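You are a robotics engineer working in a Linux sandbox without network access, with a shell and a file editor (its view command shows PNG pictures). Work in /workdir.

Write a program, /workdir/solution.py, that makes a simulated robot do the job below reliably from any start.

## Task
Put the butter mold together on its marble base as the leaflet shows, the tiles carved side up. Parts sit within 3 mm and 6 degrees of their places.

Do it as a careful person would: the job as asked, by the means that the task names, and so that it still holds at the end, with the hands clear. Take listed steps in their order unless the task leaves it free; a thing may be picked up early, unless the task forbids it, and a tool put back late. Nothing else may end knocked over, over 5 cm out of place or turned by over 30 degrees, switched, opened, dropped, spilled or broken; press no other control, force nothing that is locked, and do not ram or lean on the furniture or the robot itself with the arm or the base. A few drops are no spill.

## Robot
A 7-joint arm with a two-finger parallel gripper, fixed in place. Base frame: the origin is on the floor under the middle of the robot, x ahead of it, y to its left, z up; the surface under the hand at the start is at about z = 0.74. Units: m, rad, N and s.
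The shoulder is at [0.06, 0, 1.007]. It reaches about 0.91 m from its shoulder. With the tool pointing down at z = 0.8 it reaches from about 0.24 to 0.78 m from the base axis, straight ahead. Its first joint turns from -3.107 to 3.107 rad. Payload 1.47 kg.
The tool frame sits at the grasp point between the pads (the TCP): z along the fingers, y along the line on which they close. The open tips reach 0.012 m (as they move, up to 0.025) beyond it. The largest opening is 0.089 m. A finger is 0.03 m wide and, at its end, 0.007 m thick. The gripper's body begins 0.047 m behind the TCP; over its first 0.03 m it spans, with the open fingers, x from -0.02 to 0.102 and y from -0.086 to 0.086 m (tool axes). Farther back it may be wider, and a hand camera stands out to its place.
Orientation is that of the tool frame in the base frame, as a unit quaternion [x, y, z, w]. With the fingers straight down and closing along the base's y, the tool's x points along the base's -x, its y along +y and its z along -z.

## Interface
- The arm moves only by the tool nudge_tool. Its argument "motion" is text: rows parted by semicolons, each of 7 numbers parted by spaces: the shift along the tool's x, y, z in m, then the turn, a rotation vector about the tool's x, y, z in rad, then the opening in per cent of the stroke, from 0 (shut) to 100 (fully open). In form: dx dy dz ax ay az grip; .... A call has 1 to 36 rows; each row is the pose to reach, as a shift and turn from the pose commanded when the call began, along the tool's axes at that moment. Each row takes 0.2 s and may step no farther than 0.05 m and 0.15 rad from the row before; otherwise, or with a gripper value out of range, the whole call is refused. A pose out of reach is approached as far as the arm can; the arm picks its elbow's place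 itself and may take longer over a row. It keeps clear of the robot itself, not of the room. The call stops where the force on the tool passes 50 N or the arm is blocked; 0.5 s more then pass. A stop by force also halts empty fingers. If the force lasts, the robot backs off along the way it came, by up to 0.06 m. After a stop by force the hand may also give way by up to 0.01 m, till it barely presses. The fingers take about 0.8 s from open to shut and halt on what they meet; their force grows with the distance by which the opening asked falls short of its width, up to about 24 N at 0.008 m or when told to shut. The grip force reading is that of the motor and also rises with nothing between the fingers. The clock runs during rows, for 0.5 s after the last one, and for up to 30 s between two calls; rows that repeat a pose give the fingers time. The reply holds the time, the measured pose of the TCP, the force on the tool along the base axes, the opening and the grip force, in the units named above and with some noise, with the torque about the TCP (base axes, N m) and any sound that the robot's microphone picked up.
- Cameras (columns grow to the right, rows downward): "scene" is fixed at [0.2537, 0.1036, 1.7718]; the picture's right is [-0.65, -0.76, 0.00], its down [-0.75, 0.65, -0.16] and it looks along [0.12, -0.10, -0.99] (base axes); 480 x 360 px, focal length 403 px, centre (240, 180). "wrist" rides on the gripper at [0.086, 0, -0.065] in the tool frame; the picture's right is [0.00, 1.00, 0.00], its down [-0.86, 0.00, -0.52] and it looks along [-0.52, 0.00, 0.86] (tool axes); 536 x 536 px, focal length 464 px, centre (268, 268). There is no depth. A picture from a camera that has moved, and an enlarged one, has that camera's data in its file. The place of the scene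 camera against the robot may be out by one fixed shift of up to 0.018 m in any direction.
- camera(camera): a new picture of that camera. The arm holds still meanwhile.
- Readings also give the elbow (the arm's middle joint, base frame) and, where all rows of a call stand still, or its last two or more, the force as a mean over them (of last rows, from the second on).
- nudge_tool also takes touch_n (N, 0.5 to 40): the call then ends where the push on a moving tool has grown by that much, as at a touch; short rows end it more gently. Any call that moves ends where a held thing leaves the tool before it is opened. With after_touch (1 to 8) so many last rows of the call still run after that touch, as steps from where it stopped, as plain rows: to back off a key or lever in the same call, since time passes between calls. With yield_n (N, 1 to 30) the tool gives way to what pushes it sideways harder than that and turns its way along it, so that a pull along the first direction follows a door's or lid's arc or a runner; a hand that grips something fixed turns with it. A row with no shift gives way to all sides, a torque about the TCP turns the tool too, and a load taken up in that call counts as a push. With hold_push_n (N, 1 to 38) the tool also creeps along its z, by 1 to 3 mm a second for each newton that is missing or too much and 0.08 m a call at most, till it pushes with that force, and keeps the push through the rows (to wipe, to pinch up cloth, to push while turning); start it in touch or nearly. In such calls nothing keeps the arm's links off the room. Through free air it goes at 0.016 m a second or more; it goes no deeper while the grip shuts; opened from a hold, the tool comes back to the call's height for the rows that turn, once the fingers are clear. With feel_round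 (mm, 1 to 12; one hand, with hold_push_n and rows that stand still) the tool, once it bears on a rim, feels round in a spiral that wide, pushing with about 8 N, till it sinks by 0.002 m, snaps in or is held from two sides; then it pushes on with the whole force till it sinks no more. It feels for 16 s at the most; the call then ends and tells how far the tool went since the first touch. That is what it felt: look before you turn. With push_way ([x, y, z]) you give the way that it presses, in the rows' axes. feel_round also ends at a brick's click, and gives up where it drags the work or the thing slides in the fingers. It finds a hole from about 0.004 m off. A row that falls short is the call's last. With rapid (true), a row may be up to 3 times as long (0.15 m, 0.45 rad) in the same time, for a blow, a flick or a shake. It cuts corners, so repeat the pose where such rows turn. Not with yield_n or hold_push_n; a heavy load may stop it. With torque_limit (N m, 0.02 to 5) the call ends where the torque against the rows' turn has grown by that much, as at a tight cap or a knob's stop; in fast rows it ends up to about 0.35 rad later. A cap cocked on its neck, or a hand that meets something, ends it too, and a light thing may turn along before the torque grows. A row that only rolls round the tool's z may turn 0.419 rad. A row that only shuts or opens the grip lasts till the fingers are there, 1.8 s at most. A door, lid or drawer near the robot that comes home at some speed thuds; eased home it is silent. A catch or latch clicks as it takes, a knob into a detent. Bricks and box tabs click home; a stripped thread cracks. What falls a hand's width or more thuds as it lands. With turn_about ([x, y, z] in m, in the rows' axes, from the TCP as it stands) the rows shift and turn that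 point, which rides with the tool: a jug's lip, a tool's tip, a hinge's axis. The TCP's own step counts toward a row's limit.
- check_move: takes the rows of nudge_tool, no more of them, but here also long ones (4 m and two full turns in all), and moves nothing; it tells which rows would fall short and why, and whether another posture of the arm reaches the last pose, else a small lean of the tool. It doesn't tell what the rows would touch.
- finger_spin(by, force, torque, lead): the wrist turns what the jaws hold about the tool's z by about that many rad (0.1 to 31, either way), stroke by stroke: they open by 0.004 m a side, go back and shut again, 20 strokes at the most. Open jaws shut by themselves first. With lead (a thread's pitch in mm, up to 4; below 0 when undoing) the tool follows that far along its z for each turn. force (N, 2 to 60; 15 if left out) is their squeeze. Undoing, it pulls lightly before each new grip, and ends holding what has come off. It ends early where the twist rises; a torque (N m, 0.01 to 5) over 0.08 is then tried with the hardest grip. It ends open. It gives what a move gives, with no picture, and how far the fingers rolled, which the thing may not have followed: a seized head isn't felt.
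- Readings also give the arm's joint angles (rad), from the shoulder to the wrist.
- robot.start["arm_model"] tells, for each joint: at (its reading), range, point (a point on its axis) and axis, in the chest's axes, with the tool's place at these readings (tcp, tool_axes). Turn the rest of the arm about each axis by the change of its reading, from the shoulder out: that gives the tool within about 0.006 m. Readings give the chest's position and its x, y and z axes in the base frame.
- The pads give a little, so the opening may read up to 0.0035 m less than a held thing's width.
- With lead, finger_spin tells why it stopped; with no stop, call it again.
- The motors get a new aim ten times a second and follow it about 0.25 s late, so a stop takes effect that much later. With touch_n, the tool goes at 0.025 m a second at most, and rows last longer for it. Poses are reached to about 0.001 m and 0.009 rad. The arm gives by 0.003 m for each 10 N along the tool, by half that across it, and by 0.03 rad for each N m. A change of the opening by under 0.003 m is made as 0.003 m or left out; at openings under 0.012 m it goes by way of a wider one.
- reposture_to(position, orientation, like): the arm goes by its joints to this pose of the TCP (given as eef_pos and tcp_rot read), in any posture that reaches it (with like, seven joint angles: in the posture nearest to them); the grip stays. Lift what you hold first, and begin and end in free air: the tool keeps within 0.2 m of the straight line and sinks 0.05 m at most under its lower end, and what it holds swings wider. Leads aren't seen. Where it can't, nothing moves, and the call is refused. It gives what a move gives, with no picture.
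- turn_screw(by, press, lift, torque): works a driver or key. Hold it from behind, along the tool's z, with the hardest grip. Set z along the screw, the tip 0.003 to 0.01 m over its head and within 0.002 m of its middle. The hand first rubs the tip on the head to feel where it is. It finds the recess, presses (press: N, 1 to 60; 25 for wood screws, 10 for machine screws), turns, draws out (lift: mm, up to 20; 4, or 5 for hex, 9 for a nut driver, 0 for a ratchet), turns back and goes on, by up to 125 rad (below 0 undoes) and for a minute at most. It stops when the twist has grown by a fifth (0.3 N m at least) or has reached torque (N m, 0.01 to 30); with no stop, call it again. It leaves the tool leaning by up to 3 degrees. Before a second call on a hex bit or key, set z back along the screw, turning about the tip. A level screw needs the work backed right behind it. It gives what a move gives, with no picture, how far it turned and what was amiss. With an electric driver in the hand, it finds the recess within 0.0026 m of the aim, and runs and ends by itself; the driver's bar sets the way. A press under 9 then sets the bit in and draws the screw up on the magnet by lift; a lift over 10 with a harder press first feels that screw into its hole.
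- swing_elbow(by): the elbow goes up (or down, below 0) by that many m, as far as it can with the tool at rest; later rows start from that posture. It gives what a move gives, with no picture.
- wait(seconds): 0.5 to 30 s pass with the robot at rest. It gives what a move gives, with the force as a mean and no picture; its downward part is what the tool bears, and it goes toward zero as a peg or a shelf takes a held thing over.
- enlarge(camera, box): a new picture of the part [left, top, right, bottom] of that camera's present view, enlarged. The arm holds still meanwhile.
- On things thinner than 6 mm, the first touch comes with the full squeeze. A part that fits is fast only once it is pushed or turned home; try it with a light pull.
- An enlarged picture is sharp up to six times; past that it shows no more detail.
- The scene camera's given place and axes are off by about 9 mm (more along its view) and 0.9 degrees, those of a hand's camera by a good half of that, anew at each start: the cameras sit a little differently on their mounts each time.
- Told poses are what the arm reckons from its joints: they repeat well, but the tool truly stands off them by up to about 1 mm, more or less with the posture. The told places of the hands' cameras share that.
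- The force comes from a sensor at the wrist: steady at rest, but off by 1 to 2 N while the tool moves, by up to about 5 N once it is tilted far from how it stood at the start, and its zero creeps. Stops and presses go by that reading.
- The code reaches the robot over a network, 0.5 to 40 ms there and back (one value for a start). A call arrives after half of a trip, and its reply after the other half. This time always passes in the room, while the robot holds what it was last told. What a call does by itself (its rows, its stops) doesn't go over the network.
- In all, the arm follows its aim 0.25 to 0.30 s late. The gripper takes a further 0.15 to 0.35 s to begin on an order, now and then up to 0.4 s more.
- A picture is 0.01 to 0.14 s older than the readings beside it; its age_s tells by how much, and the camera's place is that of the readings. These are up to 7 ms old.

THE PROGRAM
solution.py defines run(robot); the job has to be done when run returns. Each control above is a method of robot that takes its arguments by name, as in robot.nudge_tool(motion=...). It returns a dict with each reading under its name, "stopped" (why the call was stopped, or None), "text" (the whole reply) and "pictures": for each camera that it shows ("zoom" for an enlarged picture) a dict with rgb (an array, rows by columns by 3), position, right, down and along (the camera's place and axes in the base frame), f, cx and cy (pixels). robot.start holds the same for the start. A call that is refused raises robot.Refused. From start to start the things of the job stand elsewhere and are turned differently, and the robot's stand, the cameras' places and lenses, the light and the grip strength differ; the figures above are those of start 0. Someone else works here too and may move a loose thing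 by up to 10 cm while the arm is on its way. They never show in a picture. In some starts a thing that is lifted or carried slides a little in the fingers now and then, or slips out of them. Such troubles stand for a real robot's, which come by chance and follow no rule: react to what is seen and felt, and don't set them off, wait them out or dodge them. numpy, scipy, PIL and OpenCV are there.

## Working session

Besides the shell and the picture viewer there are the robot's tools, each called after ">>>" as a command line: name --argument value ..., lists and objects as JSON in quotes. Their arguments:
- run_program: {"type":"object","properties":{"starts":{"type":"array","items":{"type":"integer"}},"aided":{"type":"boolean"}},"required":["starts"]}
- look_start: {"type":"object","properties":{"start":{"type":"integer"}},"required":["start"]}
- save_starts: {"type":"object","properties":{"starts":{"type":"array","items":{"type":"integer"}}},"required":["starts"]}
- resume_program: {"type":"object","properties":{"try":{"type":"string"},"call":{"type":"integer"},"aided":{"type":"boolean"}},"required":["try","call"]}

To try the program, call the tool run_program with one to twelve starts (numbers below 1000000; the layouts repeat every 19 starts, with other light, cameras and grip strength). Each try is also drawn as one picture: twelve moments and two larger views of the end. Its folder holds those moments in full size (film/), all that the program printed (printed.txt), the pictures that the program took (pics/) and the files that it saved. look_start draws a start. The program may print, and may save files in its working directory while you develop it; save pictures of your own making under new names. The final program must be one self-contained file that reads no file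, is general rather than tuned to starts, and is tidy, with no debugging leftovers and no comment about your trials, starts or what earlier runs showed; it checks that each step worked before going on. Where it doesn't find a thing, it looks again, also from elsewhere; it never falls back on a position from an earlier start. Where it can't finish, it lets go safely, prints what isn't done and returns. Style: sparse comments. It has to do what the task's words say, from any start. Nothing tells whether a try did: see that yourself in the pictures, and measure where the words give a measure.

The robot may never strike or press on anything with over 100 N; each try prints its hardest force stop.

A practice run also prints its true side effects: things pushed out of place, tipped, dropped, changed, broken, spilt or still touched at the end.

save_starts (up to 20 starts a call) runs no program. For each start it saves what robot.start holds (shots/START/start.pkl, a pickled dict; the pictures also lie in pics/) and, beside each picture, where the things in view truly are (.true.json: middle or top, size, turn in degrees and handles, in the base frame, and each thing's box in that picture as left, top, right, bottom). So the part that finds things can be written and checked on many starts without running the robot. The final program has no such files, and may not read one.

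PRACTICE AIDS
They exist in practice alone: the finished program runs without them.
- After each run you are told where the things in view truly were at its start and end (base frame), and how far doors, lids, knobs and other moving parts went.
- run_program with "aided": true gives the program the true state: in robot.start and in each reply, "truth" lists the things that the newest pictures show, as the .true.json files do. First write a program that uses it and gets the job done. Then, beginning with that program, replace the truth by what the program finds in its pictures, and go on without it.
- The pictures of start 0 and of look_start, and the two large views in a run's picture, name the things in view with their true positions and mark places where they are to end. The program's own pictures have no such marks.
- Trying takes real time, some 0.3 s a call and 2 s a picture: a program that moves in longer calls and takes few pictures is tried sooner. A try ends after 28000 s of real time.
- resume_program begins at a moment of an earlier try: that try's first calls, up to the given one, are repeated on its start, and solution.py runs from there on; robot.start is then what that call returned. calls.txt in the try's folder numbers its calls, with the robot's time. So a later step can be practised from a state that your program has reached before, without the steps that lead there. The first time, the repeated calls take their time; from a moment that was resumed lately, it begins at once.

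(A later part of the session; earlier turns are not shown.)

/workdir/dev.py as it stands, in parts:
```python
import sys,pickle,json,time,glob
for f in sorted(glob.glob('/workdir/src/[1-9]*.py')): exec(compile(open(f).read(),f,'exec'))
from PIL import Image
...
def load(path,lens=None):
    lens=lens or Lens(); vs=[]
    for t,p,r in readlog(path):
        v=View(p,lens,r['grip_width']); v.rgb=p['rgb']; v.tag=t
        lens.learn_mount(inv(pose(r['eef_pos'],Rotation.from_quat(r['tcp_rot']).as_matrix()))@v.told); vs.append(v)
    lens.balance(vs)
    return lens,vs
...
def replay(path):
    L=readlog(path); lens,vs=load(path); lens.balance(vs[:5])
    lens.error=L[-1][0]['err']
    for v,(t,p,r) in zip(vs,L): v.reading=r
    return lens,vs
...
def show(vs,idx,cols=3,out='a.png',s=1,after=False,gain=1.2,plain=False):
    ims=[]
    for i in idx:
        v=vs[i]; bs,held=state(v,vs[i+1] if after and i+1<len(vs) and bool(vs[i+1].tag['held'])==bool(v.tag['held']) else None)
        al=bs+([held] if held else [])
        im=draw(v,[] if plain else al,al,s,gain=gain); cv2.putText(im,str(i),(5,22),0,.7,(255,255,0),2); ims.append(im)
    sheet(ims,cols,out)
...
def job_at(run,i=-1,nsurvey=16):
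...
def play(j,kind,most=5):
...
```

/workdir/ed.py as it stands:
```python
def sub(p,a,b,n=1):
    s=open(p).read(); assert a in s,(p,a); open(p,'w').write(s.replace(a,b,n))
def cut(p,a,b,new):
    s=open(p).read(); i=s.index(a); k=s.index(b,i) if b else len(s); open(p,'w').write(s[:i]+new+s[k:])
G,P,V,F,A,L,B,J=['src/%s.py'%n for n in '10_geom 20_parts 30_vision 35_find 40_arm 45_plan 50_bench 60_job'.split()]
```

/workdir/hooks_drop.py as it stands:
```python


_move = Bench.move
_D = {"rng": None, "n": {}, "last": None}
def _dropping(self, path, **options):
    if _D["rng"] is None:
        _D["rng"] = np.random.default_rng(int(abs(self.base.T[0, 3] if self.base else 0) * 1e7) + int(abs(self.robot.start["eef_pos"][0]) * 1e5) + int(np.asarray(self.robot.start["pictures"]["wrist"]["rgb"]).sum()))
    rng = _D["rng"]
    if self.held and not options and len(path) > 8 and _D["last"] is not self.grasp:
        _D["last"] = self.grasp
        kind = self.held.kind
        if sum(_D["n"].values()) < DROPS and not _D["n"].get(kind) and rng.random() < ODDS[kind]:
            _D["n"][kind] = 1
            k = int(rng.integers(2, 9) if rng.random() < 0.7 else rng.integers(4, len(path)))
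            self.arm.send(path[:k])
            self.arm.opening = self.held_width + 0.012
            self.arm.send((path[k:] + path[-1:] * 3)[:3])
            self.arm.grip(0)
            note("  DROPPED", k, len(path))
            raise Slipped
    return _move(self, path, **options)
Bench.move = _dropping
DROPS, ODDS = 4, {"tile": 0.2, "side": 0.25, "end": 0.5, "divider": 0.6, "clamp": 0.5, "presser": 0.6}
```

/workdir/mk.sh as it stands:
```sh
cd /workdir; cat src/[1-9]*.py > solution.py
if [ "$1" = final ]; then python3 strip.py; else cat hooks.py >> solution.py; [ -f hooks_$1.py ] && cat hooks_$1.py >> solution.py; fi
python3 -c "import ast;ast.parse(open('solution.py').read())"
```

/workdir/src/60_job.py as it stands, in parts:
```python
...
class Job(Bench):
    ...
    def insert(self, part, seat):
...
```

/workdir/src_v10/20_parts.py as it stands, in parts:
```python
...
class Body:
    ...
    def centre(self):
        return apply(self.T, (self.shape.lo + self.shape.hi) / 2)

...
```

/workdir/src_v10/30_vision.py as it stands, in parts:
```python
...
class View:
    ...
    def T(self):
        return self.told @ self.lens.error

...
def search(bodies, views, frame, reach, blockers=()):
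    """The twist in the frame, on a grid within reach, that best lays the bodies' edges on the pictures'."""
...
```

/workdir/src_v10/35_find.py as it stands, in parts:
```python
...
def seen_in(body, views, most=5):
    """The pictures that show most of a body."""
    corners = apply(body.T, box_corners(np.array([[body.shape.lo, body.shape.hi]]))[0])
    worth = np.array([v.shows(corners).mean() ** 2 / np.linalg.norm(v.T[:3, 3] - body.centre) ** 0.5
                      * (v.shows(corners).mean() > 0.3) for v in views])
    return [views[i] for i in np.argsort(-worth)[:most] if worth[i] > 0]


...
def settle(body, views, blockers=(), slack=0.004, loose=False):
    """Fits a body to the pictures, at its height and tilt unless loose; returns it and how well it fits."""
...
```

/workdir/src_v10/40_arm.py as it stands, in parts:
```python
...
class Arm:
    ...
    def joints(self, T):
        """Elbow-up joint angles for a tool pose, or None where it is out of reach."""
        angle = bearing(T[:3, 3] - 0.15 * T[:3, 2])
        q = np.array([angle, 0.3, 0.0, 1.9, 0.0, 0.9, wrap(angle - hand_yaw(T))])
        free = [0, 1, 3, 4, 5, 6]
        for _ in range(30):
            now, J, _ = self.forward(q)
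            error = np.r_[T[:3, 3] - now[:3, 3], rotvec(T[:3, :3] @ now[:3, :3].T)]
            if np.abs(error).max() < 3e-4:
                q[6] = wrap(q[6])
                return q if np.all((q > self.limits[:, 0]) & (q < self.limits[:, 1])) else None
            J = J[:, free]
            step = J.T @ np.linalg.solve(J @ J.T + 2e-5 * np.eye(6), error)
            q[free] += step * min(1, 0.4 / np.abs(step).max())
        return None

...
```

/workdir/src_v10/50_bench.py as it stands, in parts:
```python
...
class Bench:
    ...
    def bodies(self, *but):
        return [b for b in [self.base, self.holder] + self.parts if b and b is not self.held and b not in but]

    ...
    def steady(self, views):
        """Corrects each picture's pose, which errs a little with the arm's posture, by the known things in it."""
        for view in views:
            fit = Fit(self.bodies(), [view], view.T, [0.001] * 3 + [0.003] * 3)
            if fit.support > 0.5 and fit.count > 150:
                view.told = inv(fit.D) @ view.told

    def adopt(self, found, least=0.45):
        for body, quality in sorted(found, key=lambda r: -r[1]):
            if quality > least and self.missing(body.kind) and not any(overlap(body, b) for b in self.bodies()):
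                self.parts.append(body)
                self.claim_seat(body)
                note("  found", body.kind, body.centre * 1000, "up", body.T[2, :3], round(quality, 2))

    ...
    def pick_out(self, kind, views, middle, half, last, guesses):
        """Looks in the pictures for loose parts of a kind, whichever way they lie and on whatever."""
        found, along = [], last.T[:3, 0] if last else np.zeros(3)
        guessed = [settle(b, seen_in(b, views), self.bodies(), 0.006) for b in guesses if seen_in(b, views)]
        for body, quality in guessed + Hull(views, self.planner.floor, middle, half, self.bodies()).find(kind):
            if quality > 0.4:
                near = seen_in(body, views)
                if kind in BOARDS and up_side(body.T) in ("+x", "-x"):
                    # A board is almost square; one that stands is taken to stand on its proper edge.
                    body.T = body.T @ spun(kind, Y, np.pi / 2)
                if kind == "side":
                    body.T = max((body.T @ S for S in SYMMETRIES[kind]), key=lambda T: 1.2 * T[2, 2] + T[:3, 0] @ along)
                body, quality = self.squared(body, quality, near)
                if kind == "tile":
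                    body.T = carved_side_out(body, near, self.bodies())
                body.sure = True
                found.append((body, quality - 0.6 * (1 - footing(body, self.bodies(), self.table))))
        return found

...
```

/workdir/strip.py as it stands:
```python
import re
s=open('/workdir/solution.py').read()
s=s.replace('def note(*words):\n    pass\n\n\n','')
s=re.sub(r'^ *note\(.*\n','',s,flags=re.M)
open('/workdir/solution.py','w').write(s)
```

```bash
cd /workdir && grep -A40 -m1 "\] presser" runs/031_start132/notes.txt | grep -v "elbow\|steer\|down" | cut -c1-140; python3 - <<'EOF'
import sys; sys.path.insert(0,'/workdir')
from ed import *
sub(B,'''        guessed = [settle(b, seen_in(b, views), self.bodies(), 0.006) for b in guesses if seen_in(b, views)]
''','''        guessed = [settle(b, seen_in(b, views), self.bodies(), 0.006, loose)
                   for b, loose in product(guesses, (False, True)) if seen_in(b, views)]
''')
EOF
cat > /tmp/pr2.py <<'EOF'
exec(open('/workdir/dev.py').read())
j,vs=job_at('031_start132',140)
p=[b for b in j.parts if b.kind=='presser'][0]; j.parts.remove(p)
seen,q=settle(p,[vs[140]],j.bodies(),0.007); print(q)
views=vs[141:145]; j.steady(views)
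f=j.pick_out('presser',views,np.r_[p.centre[:2],j.table+.02],0.2,p,[seen])
for b,q in sorted(f,key=lambda r:-r[1])[:4]: print(round(q,2),b.centre*1000,b.T[2,:3])
j.adopt(f,0.72); print(play(j,'presser'))
EOF
python3 /tmp/pr2.py
```

```text
[110] presser [581.2 150.7 768.6] seat 0 cost 0.1 lean 0 > -0 +z +z w22 t 721.5
[111]   seen [-1.1 -0.   0.6  2.6  0.8 -1.5] 0.92
[112]   pinch 21.9 [-0.2 -0.3 -0.2 -4.1 -0.   1.7] 0.85 226
[112]   inland 17 [ 7.   7.1 13.1]
[112]   stopped: stopped in row 12: the held thing left the tool; the commanded pose is now the measured one [0.2 0.1 0.1] 0.0
[112]   SLIPPED [507.1 261.4 875.5]
[112]   hunt presser 0 [0.5 0.3 0.9]
[116]   found presser [485.4 252.4 760.1] up [-0. -1.  0.] 0.94
[116] presser [485.4 252.4 760.1] seat None cost 6.8 lean -30 > 60 -y +x w58 t 753.1
[117]   seen [-1.4  0.2 -0.7 -2.5  4.3  0.1] 0.94
[118]   pinch 58.0 [-0.3  0.   0.4  0.1 -0.4 -2. ] 0.59 218
[118]   inland 11 [ 7.   7.1 13.4]
[119] presser [170.9 561.5 810. ] seat None cost 4.2 lean 15 > 15 +x +x w22 t 814.1
[120]   seen [-0.8  1.7 -6.9  8.6  1.3  0.1] 0.27
[120]   hunt presser 0 [0.2 0.6 0.8]
[124]   hunt presser 1 [0.2 0.6 0.8]
[136]   found presser [169.2 569.  809.2] up [1. 0. 0.] 0.73
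[136] presser [169.2 569.  809.2] seat None cost 4.2 lean 14 > 15 +x +x w22 t 885.7
[137]   seen [-0.2 -0.4 -3.9 -3.9  1.2 -0. ] 0.8
[138]   pinch 21.9 [-0.2 -0.1  0.1  1.6  5.   1.4] 0.12 174
[138]   inland 5 [ 0.   0.  13.9]
[139]   hold -0.05 0.04 wide [  5.5  -0.  -12.9   0.3   2.9   0.2] 0.68 0.88
[139]   SLID
[139] presser [170.1 561.  810. ] seat 0 cost 2.0 lean 75 > -15 +x +z w22 t 945.2
[140]   seen [-0.5  0.3  8.7  4.6  0.   0.3] 0.41
[140]   hunt presser 0 [0.2 0.6 0.8]
[144]   hunt presser 1 [0.2 0.6 0.8]
[156]   hunt presser 2 [0.2 0.6 0.8]
[161]   hunt presser 3 [0.2 0.6 0.8]
[173]   found presser [154.4 560.  808.8] up [ 1. -0.  0.] 0.53
[173] presser [154.4 560.  808.8] seat 0 cost 2.0 lean 75 > -15 +x +z w22 t 1108.3
[173]   stopped: stopped in row 22: the arm was blocked (arm near the robot's body); the commanded pose is now the measured one [-0.6 -1.1  
[173] presser [154.4 560.  808.8] seat 0 cost 2.1 lean 75 > -15 +x +z w22 t 1144.0
0.4071908979395581
0.88 [151.87 560.1  809.23] [1.   0.   0.07]
0.47 [153.72 559.96 808.99] [1.   0.   0.02]
  found presser [151.87 560.1  809.23] up [1.   0.   0.07] 0.88
[1.9 w22/16 71>-15 S]
```

```bash
cd /workdir && cp hooks_drop.py hooks_pres.py && sed -i 's/^DROPS, ODDS = .*/DROPS, ODDS = 3, {"tile": 0.15, "side": 0.1, "end": 0.15, "divider": 0.15, "clamp": 0.2, "presser": 1.0}/; s/k = int(rng.integers(2, 9) if.*/k = int(rng.integers(5, 9))/; s/sum(_D\["n"\].values()) < DROPS and/(kind == "presser" or sum(_D["n"].values()) < DROPS) and/' hooks_pres.py && sh mk.sh pres
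```

```text
(no output)
```

>>> run_program --starts '[200,201,204,207,211,212]'

```text
start 200: the program ran to its end; ended at 1035 s after 452 calls; force stops 0; side effects: mould presser on the floor; picture: runs/041_start200/film.png
truly, at the start (base frame, m): marble mold base middle [0.425, -0.045, 0.758], turned -93.0 degrees; carved tile middle [0.675, 0.092, 0.748], turned 131.0 degrees; carved tile middle [0.243, 0.15, 0.748], turned 50.0 degrees; carved tile middle [0.469, -0.221, 0.748], turned 25.0 degrees; grooved side middle [0.496, 0.205, 0.764], turned -113.0 degrees; grooved side middle [0.286, -0.187, 0.764], turned 96.0 degrees; end board middle [0.493, -0.321, 0.769], turned -112.0 degrees; end board middle [0.478, -0.358, 0.769], turned -112.0 degrees; thin divider middle [0.463, -0.395, 0.769], turned -112.0 degrees; thin divider middle [0.448, -0.432, 0.769], turned -112.0 degrees; pinned clamp middle [0.405, -0.22, 0.755], turned 2.0 degrees; pinned clamp middle [0.526, -0.429, 0.755], turned 81.0 degrees; triple presser middle [0.288, -0.438, 0.769], turned 51.0 degrees; leaflet middle [0.709, -0.226, 0.873], turned -94.0 degrees; slotted holder middle [0.456, -0.414, 0.748], turned -112.0 degrees
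truly, at the end (base frame, m): marble mold base middle [0.425, -0.045, 0.758], turned -93.0 degrees; carved tile middle [0.425, -0.045, 0.767], turned -3.0 degrees; carved tile middle [0.427, 0.002, 0.767], turned -3.0 degrees; carved tile middle [0.423, -0.092, 0.767], turned -3.0 degrees; grooved side middle [0.452, -0.046, 0.786], turned -93.0 degrees; grooved side middle [0.397, -0.044, 0.786], turned 87.0 degrees; end board middle [0.428, 0.028, 0.786], turned -93.0 degrees; end board middle [0.421, -0.117, 0.786], turned -93.0 degrees; thin divider middle [0.426, -0.021, 0.786], turned -93.0 degrees; thin divider middle [0.423, -0.068, 0.786], turned -93.0 degrees; pinned clamp middle [0.42, -0.134, 0.807], turned -93.0 degrees; pinned clamp middle [0.429, 0.044, 0.807], turned 87.0 degrees
truly, parts that move: red mailer right inner wall turns from 90 (shut) to 0 (open) degrees: 0 at the start, 0 to 0 on the way, 0 at the end
Not finished, because the next triple presser was not found. Still to be placed: 1 x triple presser.

start 201: the program ran to its end; ended at 1138 s after 477 calls; force stops 0; side effects: mould presser on the floor; picture: runs/041_start201/film.png
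truly, at the start (base frame, m): marble mold base middle [0.438, 0.38, 0.758], turned -42.0 degrees; carved tile middle [0.259, 0.661, 0.748], turned -48.0 degrees; carved tile middle [0.488, 0.511, 0.748], turned 85.0 degrees; carved tile middle [0.331, 0.236, 0.748], turned 27.0 degrees; grooved side middle [0.362, 0.568, 0.764], turned 50.0 degrees; grooved side middle [0.196, 0.459, 0.764], turned 140.0 degrees; end board middle [0.605, 0.249, 0.769], turned -45.0 degrees; end board middle [0.633, 0.221, 0.769], turned -45.0 degrees; thin divider middle [0.662, 0.192, 0.769], turned -45.0 degrees; thin divider middle [0.69, 0.164, 0.769], turned -45.0 degrees; pinned clamp middle [0.582, 0.447, 0.755], turned 159.0 degrees; pinned clamp middle [0.468, 0.155, 0.755], turned 152.0 degrees; triple presser middle [0.571, 0.11, 0.769], turned 114.0 degrees
truly, at the end (base frame, m): marble mold base middle [0.438, 0.38, 0.758], turned -42.0 degrees; carved tile middle [0.403, 0.412, 0.767], turned 48.0 degrees; carved tile middle [0.438, 0.38, 0.767], turned 48.0 degrees; carved tile middle [0.473, 0.348, 0.767], turned 48.0 degrees; grooved side middle [0.457, 0.4, 0.786], turned -42.0 degrees; grooved side middle [0.42, 0.36, 0.786], turned 138.0 degrees; end board middle [0.384, 0.429, 0.786], turned -42.0 degrees; end board middle [0.492, 0.331, 0.786], turned -42.0 degrees; thin divider middle [0.421, 0.396, 0.786], turned -42.0 degrees; thin divider middle [0.455, 0.364, 0.787], turned -42.0 degrees; pinned clamp middle [0.373, 0.44, 0.807], turned 138.0 degrees; pinned clamp middle [0.504, 0.32, 0.807], turned 138.0 degrees; triple presser middle [0.472, -0.17, 0.02], turned 162.0 degrees
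truly, parts that move: red mailer right inner wall turns from 90 (shut) to 0 (open) degrees: 0 at the start, 0 to 0 on the way, 0 at the end; red mailer right wall top turns from 90 (shut) to 0 (open) degrees: 0 at the start, 0 to 0 on the way, 0 at the end
Not finished, because the next triple presser was not found. Still to be placed: 1 x triple presser.

start 204: the program ran to its end; ended at 869 s after 398 calls; force stops 0; side effects: none; picture: runs/041_start204/film.png
truly, at the start (base frame, m): marble mold base middle [0.465, -0.052, 0.758], turned -80.0 degrees; carved tile middle [0.597, -0.129, 0.748], turned -29.0 degrees; carved tile middle [0.584, 0.103, 0.748], turned 84.0 degrees; carved tile middle [0.52, 0.17, 0.748], turned -168.0 degrees; grooved side middle [0.428, 0.215, 0.764], turned 90.0 degrees; grooved side middle [0.327, 0.088, 0.764], turned 82.0 degrees; end board middle [0.508, -0.233, 0.769], turned -95.0 degrees; end board middle [0.504, -0.273, 0.769], turned -95.0 degrees; thin divider middle [0.501, -0.313, 0.769], turned -95.0 degrees; thin divider middle [0.497, -0.352, 0.769], turned -95.0 degrees; pinned clamp middle [0.621, -0.319, 0.755], turned 112.0 degrees; pinned clamp middle [0.709, -0.332, 0.755], turned 157.0 degrees; triple presser middle [0.354, -0.301, 0.769], turned 144.0 degrees; slotted holder middle [0.499, -0.332, 0.748], turned -95.0 degrees
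truly, at the end (base frame, m): marble mold base middle [0.465, -0.052, 0.758], turned -80.0 degrees; grooved side middle [0.493, -0.048, 0.786], turned -80.0 degrees; grooved side middle [0.438, -0.056, 0.786], turned 100.0 degrees; end board middle [0.478, -0.124, 0.786], turned -81.0 degrees; end board middle [0.454, 0.02, 0.786], turned 100.0 degrees; thin divider middle [0.47, -0.075, 0.786], turned -81.0 degrees; thin divider middle [0.462, -0.029, 0.786], turned -81.0 degrees; pinned clamp middle [0.481, -0.139, 0.807], turned 99.0 degrees; pinned clamp middle [0.451, 0.036, 0.807], turned -81.0 degrees; triple presser middle [0.466, -0.053, 0.804], turned -81.0 degrees; leaflet middle [0.798, -0.038, 0.873], turned -97.0 degrees; slotted holder middle [0.499, -0.333, 0.748], turned -95.0 degrees

start 207: the program ran to its end; ended at 1277 s after 495 calls; force stops 0; side effects: none; picture: runs/041_start207/film.png
truly, at the start (base frame, m): marble mold base middle [0.333, 0.489, 0.758], turned -48.0 degrees; carved tile middle [0.274, 0.764, 0.748], turned 169.0 degrees; carved tile middle [0.267, 0.403, 0.748], turned 120.0 degrees; carved tile middle [0.371, 0.641, 0.748], turned 140.0 degrees; grooved side middle [0.134, 0.751, 0.764], turned -34.0 degrees; grooved side middle [0.101, 0.519, 0.764], turned 108.0 degrees; end board middle [0.475, 0.318, 0.769], turned -40.0 degrees; end board middle [0.506, 0.292, 0.769], turned -40.0 degrees; thin divider middle [0.536, 0.267, 0.769], turned -40.0 degrees; thin divider middle [0.567, 0.241, 0.769], turned -40.0 degrees; pinned clamp middle [0.453, 0.581, 0.755], turned -128.0 degrees; pinned clamp middle [0.554, 0.455, 0.755], turned 35.0 degrees; triple presser middle [0.375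, 0.223, 0.769], turned 76.0 degrees
truly, at the end (base frame, m): marble mold base middle [0.333, 0.489, 0.758], turned -48.0 degrees; grooved side middle [0.353, 0.508, 0.786], turned -48.0 degrees; grooved side middle [0.312, 0.47, 0.786], turned 132.0 degrees; end board middle [0.284, 0.542, 0.786], turned -48.0 degrees; end board middle [0.382, 0.435, 0.786], turned -48.0 degrees; thin divider middle [0.349, 0.471, 0.786], turned -48.0 degrees; thin divider middle [0.317, 0.506, 0.786], turned -48.0 degrees; pinned clamp middle [0.273, 0.555, 0.807], turned 132.0 degrees; pinned clamp middle [0.393, 0.423, 0.807], turned -48.0 degrees; triple presser middle [0.333, 0.49, 0.804], turned 132.0 degrees; leaflet middle [0.555, 0.716, 0.873], turned -47.0 degrees
truly, parts that move: red mailer right inner wall turns from 90 (shut) to 0 (open) degrees: 0 at the start, 0 to 0 on the way, 0 at the end; red mailer right wall top turns from 90 (shut) to 0 (open) degrees: 0 at the start, 0 to 0 on the way, 0 at the end; red mailer right back ear turns from 90 (shut) to 0 (open) degrees: 0 at the start, 0 to 0 on the way, 0 at the end; red mailer right lid wing turns from 90 (shut) to 0 (open) degrees: 0 at the start, 0 to 0 on the way, 0 at the end

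start 211: the program ran to its end; ended at 785 s after 345 calls; force stops 0; side effects: none; picture: runs/041_start211/film.png
truly, at the start (base frame, m): marble mold base middle [0.354, 0.524, 0.758], turned -139.0 degrees; carved tile middle [0.56, 0.407, 0.748], turned -129.0 degrees; carved tile middle [0.128, 0.467, 0.748], turned -35.0 degrees; carved tile middle [0.202, 0.56, 0.748], turned 161.0 degrees; grooved side middle [0.249, 0.342, 0.764], turned 117.0 degrees; grooved side middle [0.159, 0.732, 0.764], turned -87.0 degrees; end board middle [0.493, 0.32, 0.769], turned -38.0 degrees; end board middle [0.525, 0.296, 0.769], turned -38.0 degrees; thin divider middle [0.556, 0.271, 0.769], turned -38.0 degrees; thin divider middle [0.588, 0.247, 0.769], turned -38.0 degrees; pinned clamp middle [0.709, 0.301, 0.755], turned 74.0 degrees; pinned clamp middle [0.638, 0.132, 0.755], turned 69.0 degrees; triple presser middle [0.518, 0.116, 0.769], turned -18.0 degrees; slotted holder middle [0.572, 0.259, 0.748], turned -38.0 degrees
truly, at the end (base frame, m): marble mold base middle [0.354, 0.524, 0.758], turned -139.0 degrees; grooved side middle [0.336, 0.545, 0.786], turned 41.0 degrees; grooved side middle [0.372, 0.504, 0.786], turned -139.0 degrees; end board middle [0.3, 0.477, 0.786], turned 41.0 degrees; end board middle [0.409, 0.573, 0.786], turned 41.0 degrees; thin divider middle [0.337, 0.509, 0.786], turned 41.0 degrees; thin divider middle [0.372, 0.54, 0.786], turned 41.0 degrees; pinned clamp middle [0.421, 0.583, 0.807], turned 41.0 degrees; pinned clamp middle [0.287, 0.466, 0.807], turned 41.0 degrees; triple presser middle [0.355, 0.525, 0.804], turned -139.0 degrees; leaflet middle [0.513, 0.713, 0.873], turned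 -46.0 degrees
truly, parts that move: red mailer right inner wall turns from 90 (shut) to 0 (open) degrees: 0 at the start, 0 to 0 on the way, 0 at the end

start 212: the program ran to its end; ended at 787 s after 342 calls; force stops 0; side effects: none; picture: runs/041_start212/film.png
truly, at the start (base frame, m): marble mold base middle [0.368, 0.403, 0.758], turned -41.0 degrees; carved tile middle [0.464, 0.48, 0.748], turned 73.0 degrees; carved tile middle [0.323, 0.68, 0.748], turned 53.0 degrees; carved tile middle [0.167, 0.385, 0.748], turned -56.0 degrees; grooved side middle [0.197, 0.608, 0.764], turned 70.0 degrees; grooved side middle [0.164, 0.458, 0.764], turned 138.0 degrees; end board middle [0.537, 0.268, 0.769], turned -48.0 degrees; end board middle [0.564, 0.238, 0.769], turned -48.0 degrees; thin divider middle [0.591, 0.209, 0.769], turned -48.0 degrees; thin divider middle [0.617, 0.179, 0.769], turned -48.0 degrees; pinned clamp middle [0.471, 0.077, 0.755], turned -138.0 degrees; pinned clamp middle [0.516, 0.147, 0.755], turned -106.0 degrees; triple presser middle [0.354, 0.239, 0.769], turned 138.0 degrees
truly, at the end (base frame, m): marble mold base middle [0.368, 0.403, 0.758], turned -41.0 degrees; grooved side middle [0.386, 0.424, 0.786], turned -41.0 degrees; grooved side middle [0.35, 0.382, 0.786], turned 139.0 degrees; end board middle [0.423, 0.355, 0.786], turned -41.0 degrees; end board middle [0.313, 0.45, 0.786], turned -41.0 degrees; thin divider middle [0.35, 0.418, 0.786], turned -41.0 degrees; thin divider middle [0.386, 0.387, 0.786], turned -41.0 degrees; pinned clamp middle [0.301, 0.461, 0.807], turned 139.0 degrees; pinned clamp middle [0.435, 0.345, 0.807], turned -41.0 degrees; triple presser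 middle [0.368, 0.402, 0.804], turned 139.0 degrees; leaflet middle [0.683, 0.521, 0.873], turned -40.0 degrees; slotted holder middle [0.603, 0.194, 0.748], turned -48.0 degrees
truly, parts that move: red mailer right inner wall turns from 90 (shut) to 0 (open) degrees: 0 at the start, 0 to 0 on the way, 0 at the end; red mailer right wall top turns from 90 (shut) to 0 (open) degrees: 0 at the start, 0 to 0 on the way, 0 at the end
```

```bash
cd /workdir && N=60 python3 sm.py 041 | grep -v "inland\|WIDE\|SLID" | cut -c1-150
```

```text
== 041_start212 takes 19 felt div elbow 6 seen 0.58 pinch 0.3 seat 0.73 multi 2 mold 0.7 wall 1049 MB347 
    [26] tile [323.7 680.7 747.5] seat 2 cost 1.4 lean 15 > 15 +z +z w41 t 135.7
    side[36] DROPPED 7 9
    side[40] CLAIMED side 0
    [40] found side [350. 381.4 786. ] up [0. 0. 1.] 0.92
    end[48] DROPPED 8 11
    [52] found end [557.3 415.4 764.1] up [0. 0. 1.] 1.01
    [58] end [557.3 415.4 764.1] seat 1 cost 0.9 lean 15 > 15 +z +z w9 t 332.1
    divider[65] DROPPED 8 14
    [69] found divider [480.3 330.1 756.2] up [ 0. 0.8 -0.6] 0.89
    [75] divider [480.3 330.1 756.2] seat None cost 3.3 lean 7 > 60 +y +z w49 t 429.4
    presser[98] DROPPED 8 12
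    [102] found presser [346. 218.8 761. ] up [-0. -1. -0.] 0.86
    [102] presser [346. 218.8 761. ] seat None cost 6.8 lean -30 > 60 -y +x w58 t 602.0
    presser[104] pinch 58.0 [-0.6 -0.2 0.4 -3.3 2.2 2.4] 0.3 222
    [105] presser [208.9 552.6 809.9] seat None cost 4.2 lean -15 > 75 +x +z w22 t 662.5
    presser[106] seen [-0.8 -0.1 -7.5 1. 2.7 3. ] 0.58
    [110] found presser [213.8 559.9 809.5] up [ 1. -0. 0.1] 0.85
    [110] presser [213.8 559.9 809.5] seat None cost 4.2 lean -26 > 60 +x +z w22 t 692.0
== 041_start211 takes 21 felt end elbow 6 seen 0.68 pinch 0.68 seat 0.89 multi 0 mold 0.86 wall 1119 MB333 
    end[45] DROPPED 8 16
    [49] found end [419.4 398.2 764.1] up [-0. -0. 1.] 1.01
    divider[66] seen [ 0.3 -3.6 -0.2 2.7 -0.8 64. ] 0.73
    [80] found clamp [638.4 131.6 754.9] up [0. 0. 1.] 0.86
    clamp[82] DROPPED 7 21
    [86] found clamp [513. 289.9 770.6] up [ 0. -0. -1.] 0.95
    [86] clamp [513. 289.9 770.6] seat None cost 6.8 lean -30 > 60 -z +x w12 t 474.1
    clamp[88] pinch 12.0 [-2.3 -0.4 0. 0.1 0.5 1.3] 0.68 43
    [89] clamp [184.9 564. 773.8] seat None cost 3.2 lean -30 > 60 +x +z w12 t 526.0
    presser[99] DROPPED 6 20
    presser[103] holder moved [584.9 261.5 747.9] 0.16
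    [103] found presser [532.8 198.4 760.4] up [-0. 1. -0.] 0.93
    [103] presser [532.8 198.4 760.4] seat None cost 7.0 lean -15 > 75 +y +x w58 t 619.1
    [106] presser [144.2 564.3 809.8] seat None cost 3.4 lean -15 > 75 +x +z w22 t 678.6
    presser[107] seen [ -1. 0.1 -9.1 -31.2 7.8 0. ] 0.68
    [111] found presser [144.3 556.3 809.4] up [ 1. -0. 0.1] 0.9
    [111] presser [144.3 556.3 809.4] seat None cost 3.4 lean -11 > 75 +x +z w22 t 709.1
== 041_start204 takes 21 felt til,sid elbow 9 seen 0.57 pinch -0.25 seat 0.9 multi 0 wall 1232 MB413 
    tile[29] DROPPED 7 17
    [33] found tile [509.3 109.3 748. ] up [-0. -0. 1.] 1.0
    end[53] DROPPED 6 11
    [57] found end [ 496.6 -184. 756.6] up [ 0. 0.8 -0.5] 0.87
    [63] end [ 496.6 -184. 756.6] seat None cost 2.9 lean -12 > 45 +y +z w49 t 353.7
    end[65] pinch 49.2 [0. 0. 0. 0. 0. 0.] -0.25 0
    clamp[84] seen [-3.2 0.7 -0.4 1.6 0.2 5.8] 0.63
    [88] found clamp [ 621.3 -318.6 755. ] up [ 0. -0. 1.] 0.91
    clamp[89] seen [-2.7 0.5 -0.8 1.6 -0.8 7.8] 0.6
    clamp[90] pinch 12.0 [ 2.5 -0.2 0.8 -0.3 3.3 -1.8] 0.83 91
    presser[102] DROPPED 8 13
    presser[106] hunt presser 1 [ 0.5 -0.1 0.9]
    [118] found presser [ 297.6 -271.6 760.1] up [0. 1. 0.] 0.92
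    [118] presser [ 297.6 -271.6 760.1] seat None cost 6.2 lean -30 > 60 +y +x w58 t 658.2
    presser[120] pinch 58.0 [-0.5 -0.1 0.2 2.1 1.1 -1.5] 0.44 185
    [121] presser [596.1 128.4 809.5] seat None cost 3.5 lean -15 > 75 +x +z w22 t 725.4
    presser[122] seen [-1. 1. -6. 0.7 5.8 1.5] 0.66
    [126] found presser [591. 124.3 809.3] up [1. 0. 0.1] 0.95
    [126] presser [591. 124.3 809.3] seat None cost 3.1 lean -26 > 60 +x +z w22 t 751.0
    presser[129] hold 0.22 0.0 wide [-0. -0.3 4.9 -0.3 -2.8 -1.6] 0.34 0.05
    presser[130] seen [-8.2 0.1 0. -1.6 1.1 -0.8] 0.57
    [134] found presser [606.4 72.6 769.3] up [ 0. -0. 1.] 0.91
== 041_start200 takes 17 felt til,div,div,div elbow 9 seen 0.73 pinch 0.66 seat 0.71 multi 1 mold 0.61 wall 1495 MB405 Not finished, because the next 
    [8] RECENTRED -0.37913616593809446 -0.112263608939889
    tile[26] DROPPED 5 14
    [29] found tile [612.4 54. 747.8] up [ 0. -0. 1.] 0.98
    side[48] DROPPED 8 11
    [52] found side [309.7 -73.6 746.4] up [-0. 1. -0.] 0.97
    [57] side [309.7 -73.6 746.4] seat None cost 6.2 lean -30 > 60 +y -x w48 t 321.6
    [60] side [584.9 66.2 838.6] seat None cost 2.8 lean -30 > 60 -x +z w13 t 355.7
    divider[81] stopped: stopped in row 6: the held thing left the tool; the commanded pose is now the measured one [ 0.3 0.2 -0.2] 0.0
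    [85] found divider [ 445.8 -431.4 768.3] up [ 0. -0. 1.] 0.97
    presser[113] DROPPED 6 20
    presser[117] hunt presser 1 [ 0.4 -0.3 0.9]
    presser[129] hunt presser 2 [ 0.4 -0.3 0.9]
    presser[134] hunt presser 3 [ 0.4 -0.3 0.9]
    presser[146] hunt presser 1 None
    presser[158] hunt presser 3 None
== 041_start207 takes 34 felt sid,sid seen 0.24 pinch 0.36 seat 0.76 multi 1 elbow 11 wall 1601 MB320 
    tile[23] DROPPED 5 18
    [27] found tile [284.9 409.5 748.3] up [ 0. -0. 1.] 0.98
    tile[30] hold 0.13 0.14 wide [ 0.5 -0. -3.1 0.1 -4.1 0. ] 0.93 0.95
    [33] tile [274.6 765.7 747.7] seat None cost 3.0 lean 30 > 30 +z +z w41 t 171.8
    tile[36] hold 0.2 0.47 wide [-0.5 -0. -4.6 -0.1 0. -0.1] 0.96 0.93
    [47] side [133.8 751.9 764.3] seat 1 cost 0.7 lean 15 > 15 +z +z w13 t 263.3
    side[49] stopped: stopped in row 6: the held thing left the tool; the commanded pose is now the measured one [ 0.1 -0.4 -0.1] 0.0
    [53] found side [141.9 763.6 746.3] up [-0. -1. -0.] 0.98
    [53] side [141.9 763.6 746.3] seat None cost 6.0 lean -30 > 60 -y +x w48 t 299.6
    side[55] stopped: stopped in row 7: the held thing left the tool; the commanded pose is now the measured one [ 0. -0.4 -0.6] 33.099999999999994
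    [59] found side [140.4 760.5 746.3] up [-0. -1. -0.] 0.98
    [59] side [140.4 760.5 746.3] seat None cost 6.0 lean -30 > 60 -y +x w48 t 359.3
    side[61] DROPPED 5 59
    [65] found side [138.2 756.3 746.3] up [-0. -1. -0.] 0.98
    [65] side [138.2 756.3 746.3] seat None cost 6.0 lean -30 > 60 -y +x w48 t 432.0
    side[67] stopped: stopped in row 6: the held thing left the tool; the commanded pose is now the measured one [-0.2 -0.7 -0.5] 11.9
    [71] found side [136. 754.1 746.4] up [-0. -1. -0.] 0.98
    [71] side [136. 754.1 746.4] seat None cost 5.9 lean -30 > 60 -y +x w48 t 501.5
    side[73] stopped: stopped in row 10: the held thing left the tool; the commanded pose is now the measured one [-0.1 -0.4 0.1] 28.400000000000002
    [77] found side [135.4 739.9 746.3] up [-0. -1. -0.] 1.0
    [77] side [135.4 739.9 746.3] seat None cost 7.3 lean -15 > 75 -y +x w48 t 569.0
    [80] side [132.9 509.4 838.9] seat None cost 4.0 lean 0 > 0 +x +x w48 t 633.7
    side[81] approach stopped [ 0.2 -0.5 0.3] [ 0.1 0.2 37.7]
    [81] side [132.9 510. 838.8] seat None cost 4.7 lean 0 > -0 +x +x w48 t 648.4
    side[82] approach stopped [-0.1 -0.6 0.8] [ 0.7 0.8 38.5]
    [82] side [132.2 509.8 838.1] seat None cost 4.1 lean 15 > 15 +x +x w48 t 667.7
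    side[83] approach stopped [-0.1 -0.4 1.1] [ 0.3 -1.1 40.4]
    [83] side [132.9 510.1 837.9] seat None cost 4.8 lean 15 > 15 +x +x w48 t 687.0
    side[84] approach stopped [-0.3 -1.1 0.4] [-0. -0.4 40. ]
    [84] side [132.4 509.9 838.1] seat None cost 4.1 lean -0 > 0 +x +x w48 t 707.2
    side[85] approach stopped [-0.2 -0.8 0.6] [-0.8 0.1 54.3]
    [85] side [132.9 510.2 838.4] seat None cost 4.1 lean -0 > 0 +x +x w48 t 724.9
    side[86] approach stopped [-0.4 -0.9 0.4] [ 0.3 0.1 22.3]
    [86] side [132.5 510.3 838.4] seat None cost 4.8 lean 0 > -0 +x +x w48 t 738.0
    side[87] approach stopped [-0.1 -1. 0.7] [-0.9 0.2 54.4]
    [87] side [132.1 510.1 838.3] seat None cost 4.8 lean 0 > -0 +x +x w48 t 757.0
    side[88] approach stopped [-0.2 -0.8 1.1] [ 0.3 -1. 22.3]
    [88] side [131.9 509.9 838.3] seat None cost 4.8 lean 15 > 15 +x +x w48 t 771.4
    side[89] approach stopped [-0.4 -1.1 1.6] [-0. -0.4 27.6]
    [89] side [132.7 509.8 838.4] seat None cost 4.4 lean 30 > 30 +x +x w48 t 788.5
    side[92] hold 0.03 0.0 wide [ 1.8 -0. -11.8 4.8 -39.7 0.2] 0.84 0.88
    [92] side [123.4 568.3 838.9] seat 1 cost 2.1 lean 75 > -15 +x +z w13 t 825.6
    presser[136] DROPPED 7 14
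    [140] found presser [419.6 310.5 764.1] up [0. 1. 0.1] 0.95
    [140] presser [419.6 310.5 764.1] seat None cost 7.1 lean -30 > 60 +y +x w58 t 1093.0
    presser[143] set down True [-0.2 1.4 8.2] [-0.5 -0.7 0.2]
    [143] presser [113.4 550. 809.9] seat None cost 4.2 lean 15 > 15 +x +x w22 t 1153.8
    presser[144] seen [-0.7 -1.7 -7.2 1.5 0.3 -0.2] 0.24
    [148] found presser [115.1 558.6 809.4] up [1. 0. 0.1] 0.95
    [148] presser [115.1 558.6 809.4] seat None cost 4.2 lean 11 > 15 +x +x w22 t 1184.7
== 041_start201 takes 17 felt div,div,div,div,div,div elbow 12 seen 0.66 pinch 0.71 seat 0.33 multi 4 mold 0.63 wall 1681 MB415 Not finished, because 
    tile[17] DROPPED 5 11
    [21] found tile [476.6 482.5 747.8] up [ 0. -0. 1.] 1.0
    end[55] DROPPED 6 14
    [59] found end [572.1 302.7 744.4] up [0. 1. 0.] 0.97
    [59] end [572.1 302.7 744.4] seat None cost 4.0 lean -15 > 75 +y +z w49 t 313.8
    divider[71] hold 0.6 0.51 wide [ 1.1 0.2 4.3 0.6 -181.5 -0.2] 0.76 0.89
    divider[72] hold 0.52 0.47 wide [-0.6 0. -8.1 1.4 2.1 -0.5] 0.86 0.83
    divider[76] find mold [-0.6 0.4 0.4 -0. 0.8 -1.1] 0.87 5684
    divider[77] hold 0.27 0.16 wide [ 0.9 0. -9.5 -0. 1.6 0.7] 0.69 0.89
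    divider[78] hold 0.27 0.38 wide [ -0.4 -0. -12.7 -0.3 -0.7 0.1] 0.6 0.83
    divider[82] seated 0.33 0.02 4 free [ 9.7 0.6 0.8 -13.8 12. -17. ] OFF 0.29
    [86] found divider [454.9 363.7 818.9] up [-0.7 0. -0.7] 0.73
    [91] divider [454.9 363.7 818.9] seat 0 cost 2.5 lean 14 > -30 -z +z w5 t 607.3
    clamp[100] seen [-0.4 0.4 0. -0.4 0.6 -1.2] 0.66
    [104] found clamp [468.3 155.6 754.8] up [ 0. -0. 1.] 0.97
    clamp[105] seen [-0.5 0.4 -0.3 -0.3 -0. -1.9] 0.66
    presser[122] DROPPED 7 15
    presser[126] hunt presser 1 [0.5 0.3 0.9]
    presser[138] hunt presser 2 [0.5 0.3 0.9]
    presser[143] hunt presser 3 [0.5 0.3 0.9]
    presser[155] hunt presser 1 None
    presser[167] hunt presser 3 None
```

```bash
cd /workdir && python3 - <<'EOF'
import glob,re
for f in sorted(glob.glob('runs/0[2-4]*/notes.txt')):
    L=[re.sub(r'\s+',' ',l) for l in open(f)]
    kind=None
    for i,l in enumerate(L):
        w=l.split(' ')
        if len(w)>2 and w[1] in('tile','side','end','divider','clamp','presser'): kind=w[1]; p0=[float(x) for x in re.findall(r'-?\d+\.\d*',l)[:3]]
        if 'held thing left' in l and 'SLIPPED' in L[i+1]:
            p=[float(x) for x in re.findall(r'-?\d+\.\d*',L[i+1])]
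            fo=next((x for x in L[i:i+14] if 'found '+kind in x),None)
            q=[float(x) for x in re.findall(r'-?\d+\.\d*',fo)] if fo else None
            d=lambda a,b:round(((a[0]-b[0])**2+(a[1]-b[1])**2)**.5)
            print(f[5:17],kind,'row',re.search(r'row (\d+)',l)[1],'hand dz',round(p[2]-p0[2]),'dxy',d(p,p0),'| landed from start',q and d(q,p0),'from hand',q and d(q,p),'upz',q and q[5])
EOF
grep -A4 "^\[80\] side" runs/041_start207/notes.txt | cut -c1-200
python3 - <<'EOF'
exec(open('/workdir/dev.py').read())
lens,vs=replay('runs/041_start207/log.pkl'); show(vs,[81,83,86],3)
for i in (81,83,86): print(vs[i].reading['eef_pos'],vs[i].reading['joint angles'],vs[i].reading['force'],vs[i].reading['grip_width'])
EOF
```

```text
020_start61/ divider row 5 hand dz 80 dxy 2 | landed from start 2 from hand 0 upz 1.0
020_start61/ divider row 5 hand dz 68 dxy 4 | landed from start None from hand None upz None
021_start81/ tile row 10 hand dz 80 dxy 60 | landed from start 30 from hand 30 upz 1.0
022_start87/ side row 7 hand dz 80 dxy 54 | landed from start 5 from hand 58 upz 1.0
022_start87/ side row 5 hand dz 79 dxy 2 | landed from start 35 from hand 33 upz 0.0
022_start87/ side row 6 hand dz 79 dxy 7 | landed from start 1 from hand 7 upz -1.0
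022_start87/ side row 15 hand dz 81 dxy 28 | landed from start 115 from hand 87 upz 0.0
023_start100 side row 11 hand dz 82 dxy 196 | landed from start 123 from hand 74 upz -1.0
023_start99/ presser row 9 hand dz 106 dxy 79 | landed from start 10 from hand 88 upz 1.0
023_start99/ presser row 10 hand dz 251 dxy 545 | landed from start 529 from hand 46 upz 1.0
025_start108 side row 5 hand dz 65 dxy 1 | landed from start 4 from hand 3 upz 1.0
025_start120 divider row 7 hand dz 91 dxy 66 | landed from start 1 from hand 65 upz 1.0
027_start114 tile row 14 hand dz 80 dxy 158 | landed from start 161 from hand 4 upz 1.0
027_start114 presser row 6 hand dz 86 dxy 1 | landed from start None from hand None upz None
027_start115 side row 8 hand dz 93 dxy 70 | landed from start 33 from hand 103 upz 0.0
027_start117 tile row 15 hand dz 81 dxy 125 | landed from start 124 from hand 2 upz 1.0
028_start130 side row 9 hand dz 93 dxy 53 | landed from start 26 from hand 78 upz 1.0
030_start133 presser row 9 hand dz 37 dxy 66 | landed from start 44 from hand 22 upz 1.0
030_start133 presser row 1 hand dz 40 dxy 32 | landed from start 35 from hand 7 upz 1.0
030_start133 presser row 7 hand dz 106 dxy 20 | landed from start 40 from hand 60 upz 1.0
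030_start136 tile row 5 hand dz 72 dxy 1 | landed from start 0 from hand 1 upz 1.0
030_start136 divider row 5 hand dz 84 dxy 1 | landed from start 5 from hand 4 upz 1.0
030_start151 side row 12 hand dz 93 dxy 101 | landed from start 70 from hand 31 upz 1.0
030_start151 side row 15 hand dz 92 dxy 146 | landed from start 136 from hand 13 upz 0.5
031_start132 side row 5 hand dz 65 dxy 1 | landed from start 1 from hand 1 upz 1.0
031_start132 end row 12 hand dz 103 dxy 216 | landed from start 168 from hand 81 upz 0.0
031_start132 presser row 12 hand dz 107 dxy 133 | landed from start 140 from hand 23 upz 0.0
031_start133 tile row 5 hand dz 78 dxy 1 | landed from start 1 from hand 1 upz 1.0
039_start159 side row 7 hand dz 80 dxy 58 | landed from start 15 from hand 46 upz 1.0
039_start239 tile row 9 hand dz 37 dxy 70 | landed from start 59 from hand 11 upz 1.0
039_start239 divider row 5 hand dz 78 dxy 0 | landed from start 1 from hand 2 upz 1.0
041_start200 divider row 6 hand dz 88 dxy 27 | landed from start 3 from hand 27 upz 1.0
041_start207 side row 6 hand dz 77 dxy 8 | landed from start 14 from hand 22 upz -0.0
041_start207 side row 7 hand dz 92 dxy 2 | landed from start 3 from hand 2 upz -0.0
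041_start207 side row 6 hand dz 77 dxy 1 | landed from start 3 from hand 3 upz -0.0
041_start207 side row 10 hand dz 98 dxy 29 | landed from start 14 from hand 15 upz -0.0
[80] side [132.9 509.4 838.9] seat None cost 4.0 lean 0 > 0 +x +x w48 t 633.7
[81]   seen [-0.1 -0.  -0.6 -1.1 -1.2  1.1] 0.99
[81]   approach stopped [ 0.2 -0.5  0.3] [ 0.1  0.2 37.7]
[81] side [132.9 510.  838.8] seat None cost 4.7 lean 0 > -0 +x +x w48 t 648.4
[82]   seen [-0.7  0.8  0.2  4.8  1.1  1.6] 0.96
[0.13, 0.5087, 0.9802] [1.339, 0.138, 0.103, 1.838, -0.016, 1.166, -1.7] [-0.1, -0.7, 0.1] 0.0644
[0.1657, 0.509, 0.9822] [1.288, 0.209, -0.03, 1.742, 0.264, 1.276, -1.97] [-0.4, -0.5, 0.2] 0.0644
[0.1288, 0.5093, 0.979] [1.215, 0.141, 0.237, 1.84, -0.04, 1.162, -1.672] [0.0, -0.9, 0.1] 0.0644
```

View /workdir/v/a.png

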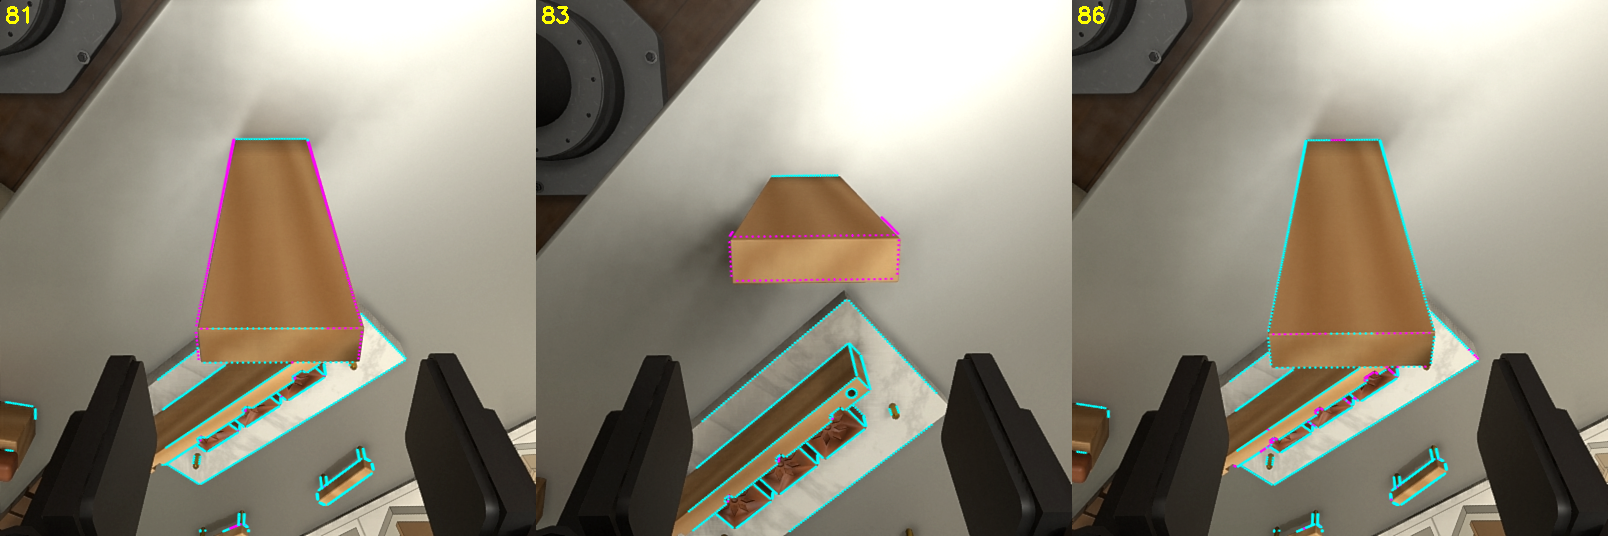

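```bash
cd /workdir && ls && diff -r src src_v10; cat mk.sh; wc -l src/*.py; md5sum final_v10.py
```

```text
dev.py
dev_bundle.py
dev_find.py
dev_last.sh
dev_lay.py
dev_meas.py
dev_montage.py
dev_plan.py
dev_tile.py
ed.py
felt.py
final_v10.py
final_v8.py
hooks.py
hooks_base.py
hooks_drop.py
hooks_mix.py
hooks_off.py
hooks_pres.py
hooks_res.py
hooks_side.py
lint.py
mk.sh
pics
runs
shots
sm.py
solution.py
src
src_v1
src_v10
src_v2
src_v3
src_v4
src_v5
src_v6
src_v7
src_v8
src_v9
start0
strip.py
v
diff -r src/50_bench.py src_v10/50_bench.py
297,298c297
<         guessed = [settle(b, seen_in(b, views), self.bodies(), 0.006, loose)
<                    for b, loose in product(guesses, (False, True)) if seen_in(b, views)]
---
>         guessed = [settle(b, seen_in(b, views), self.bodies(), 0.006) for b in guesses if seen_in(b, views)]
cd /workdir; cat src/[1-9]*.py > solution.py
if [ "$1" = final ]; then python3 strip.py; else cat hooks.py >> solution.py; [ -f hooks_$1.py ] && cat hooks_$1.py >> solution.py; fi
python3 -c "import ast;ast.parse(open('solution.py').read())"
   185 src/10_geom.py
   181 src/20_parts.py
   244 src/30_vision.py
   334 src/35_find.py
   160 src/40_arm.py
   222 src/45_plan.py
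   430 src/50_bench.py
   288 src/60_job.py
    38 src/expbase.py
  2082 total
7d6b2682474af637b291226b15626cc7  final_v10.py
```

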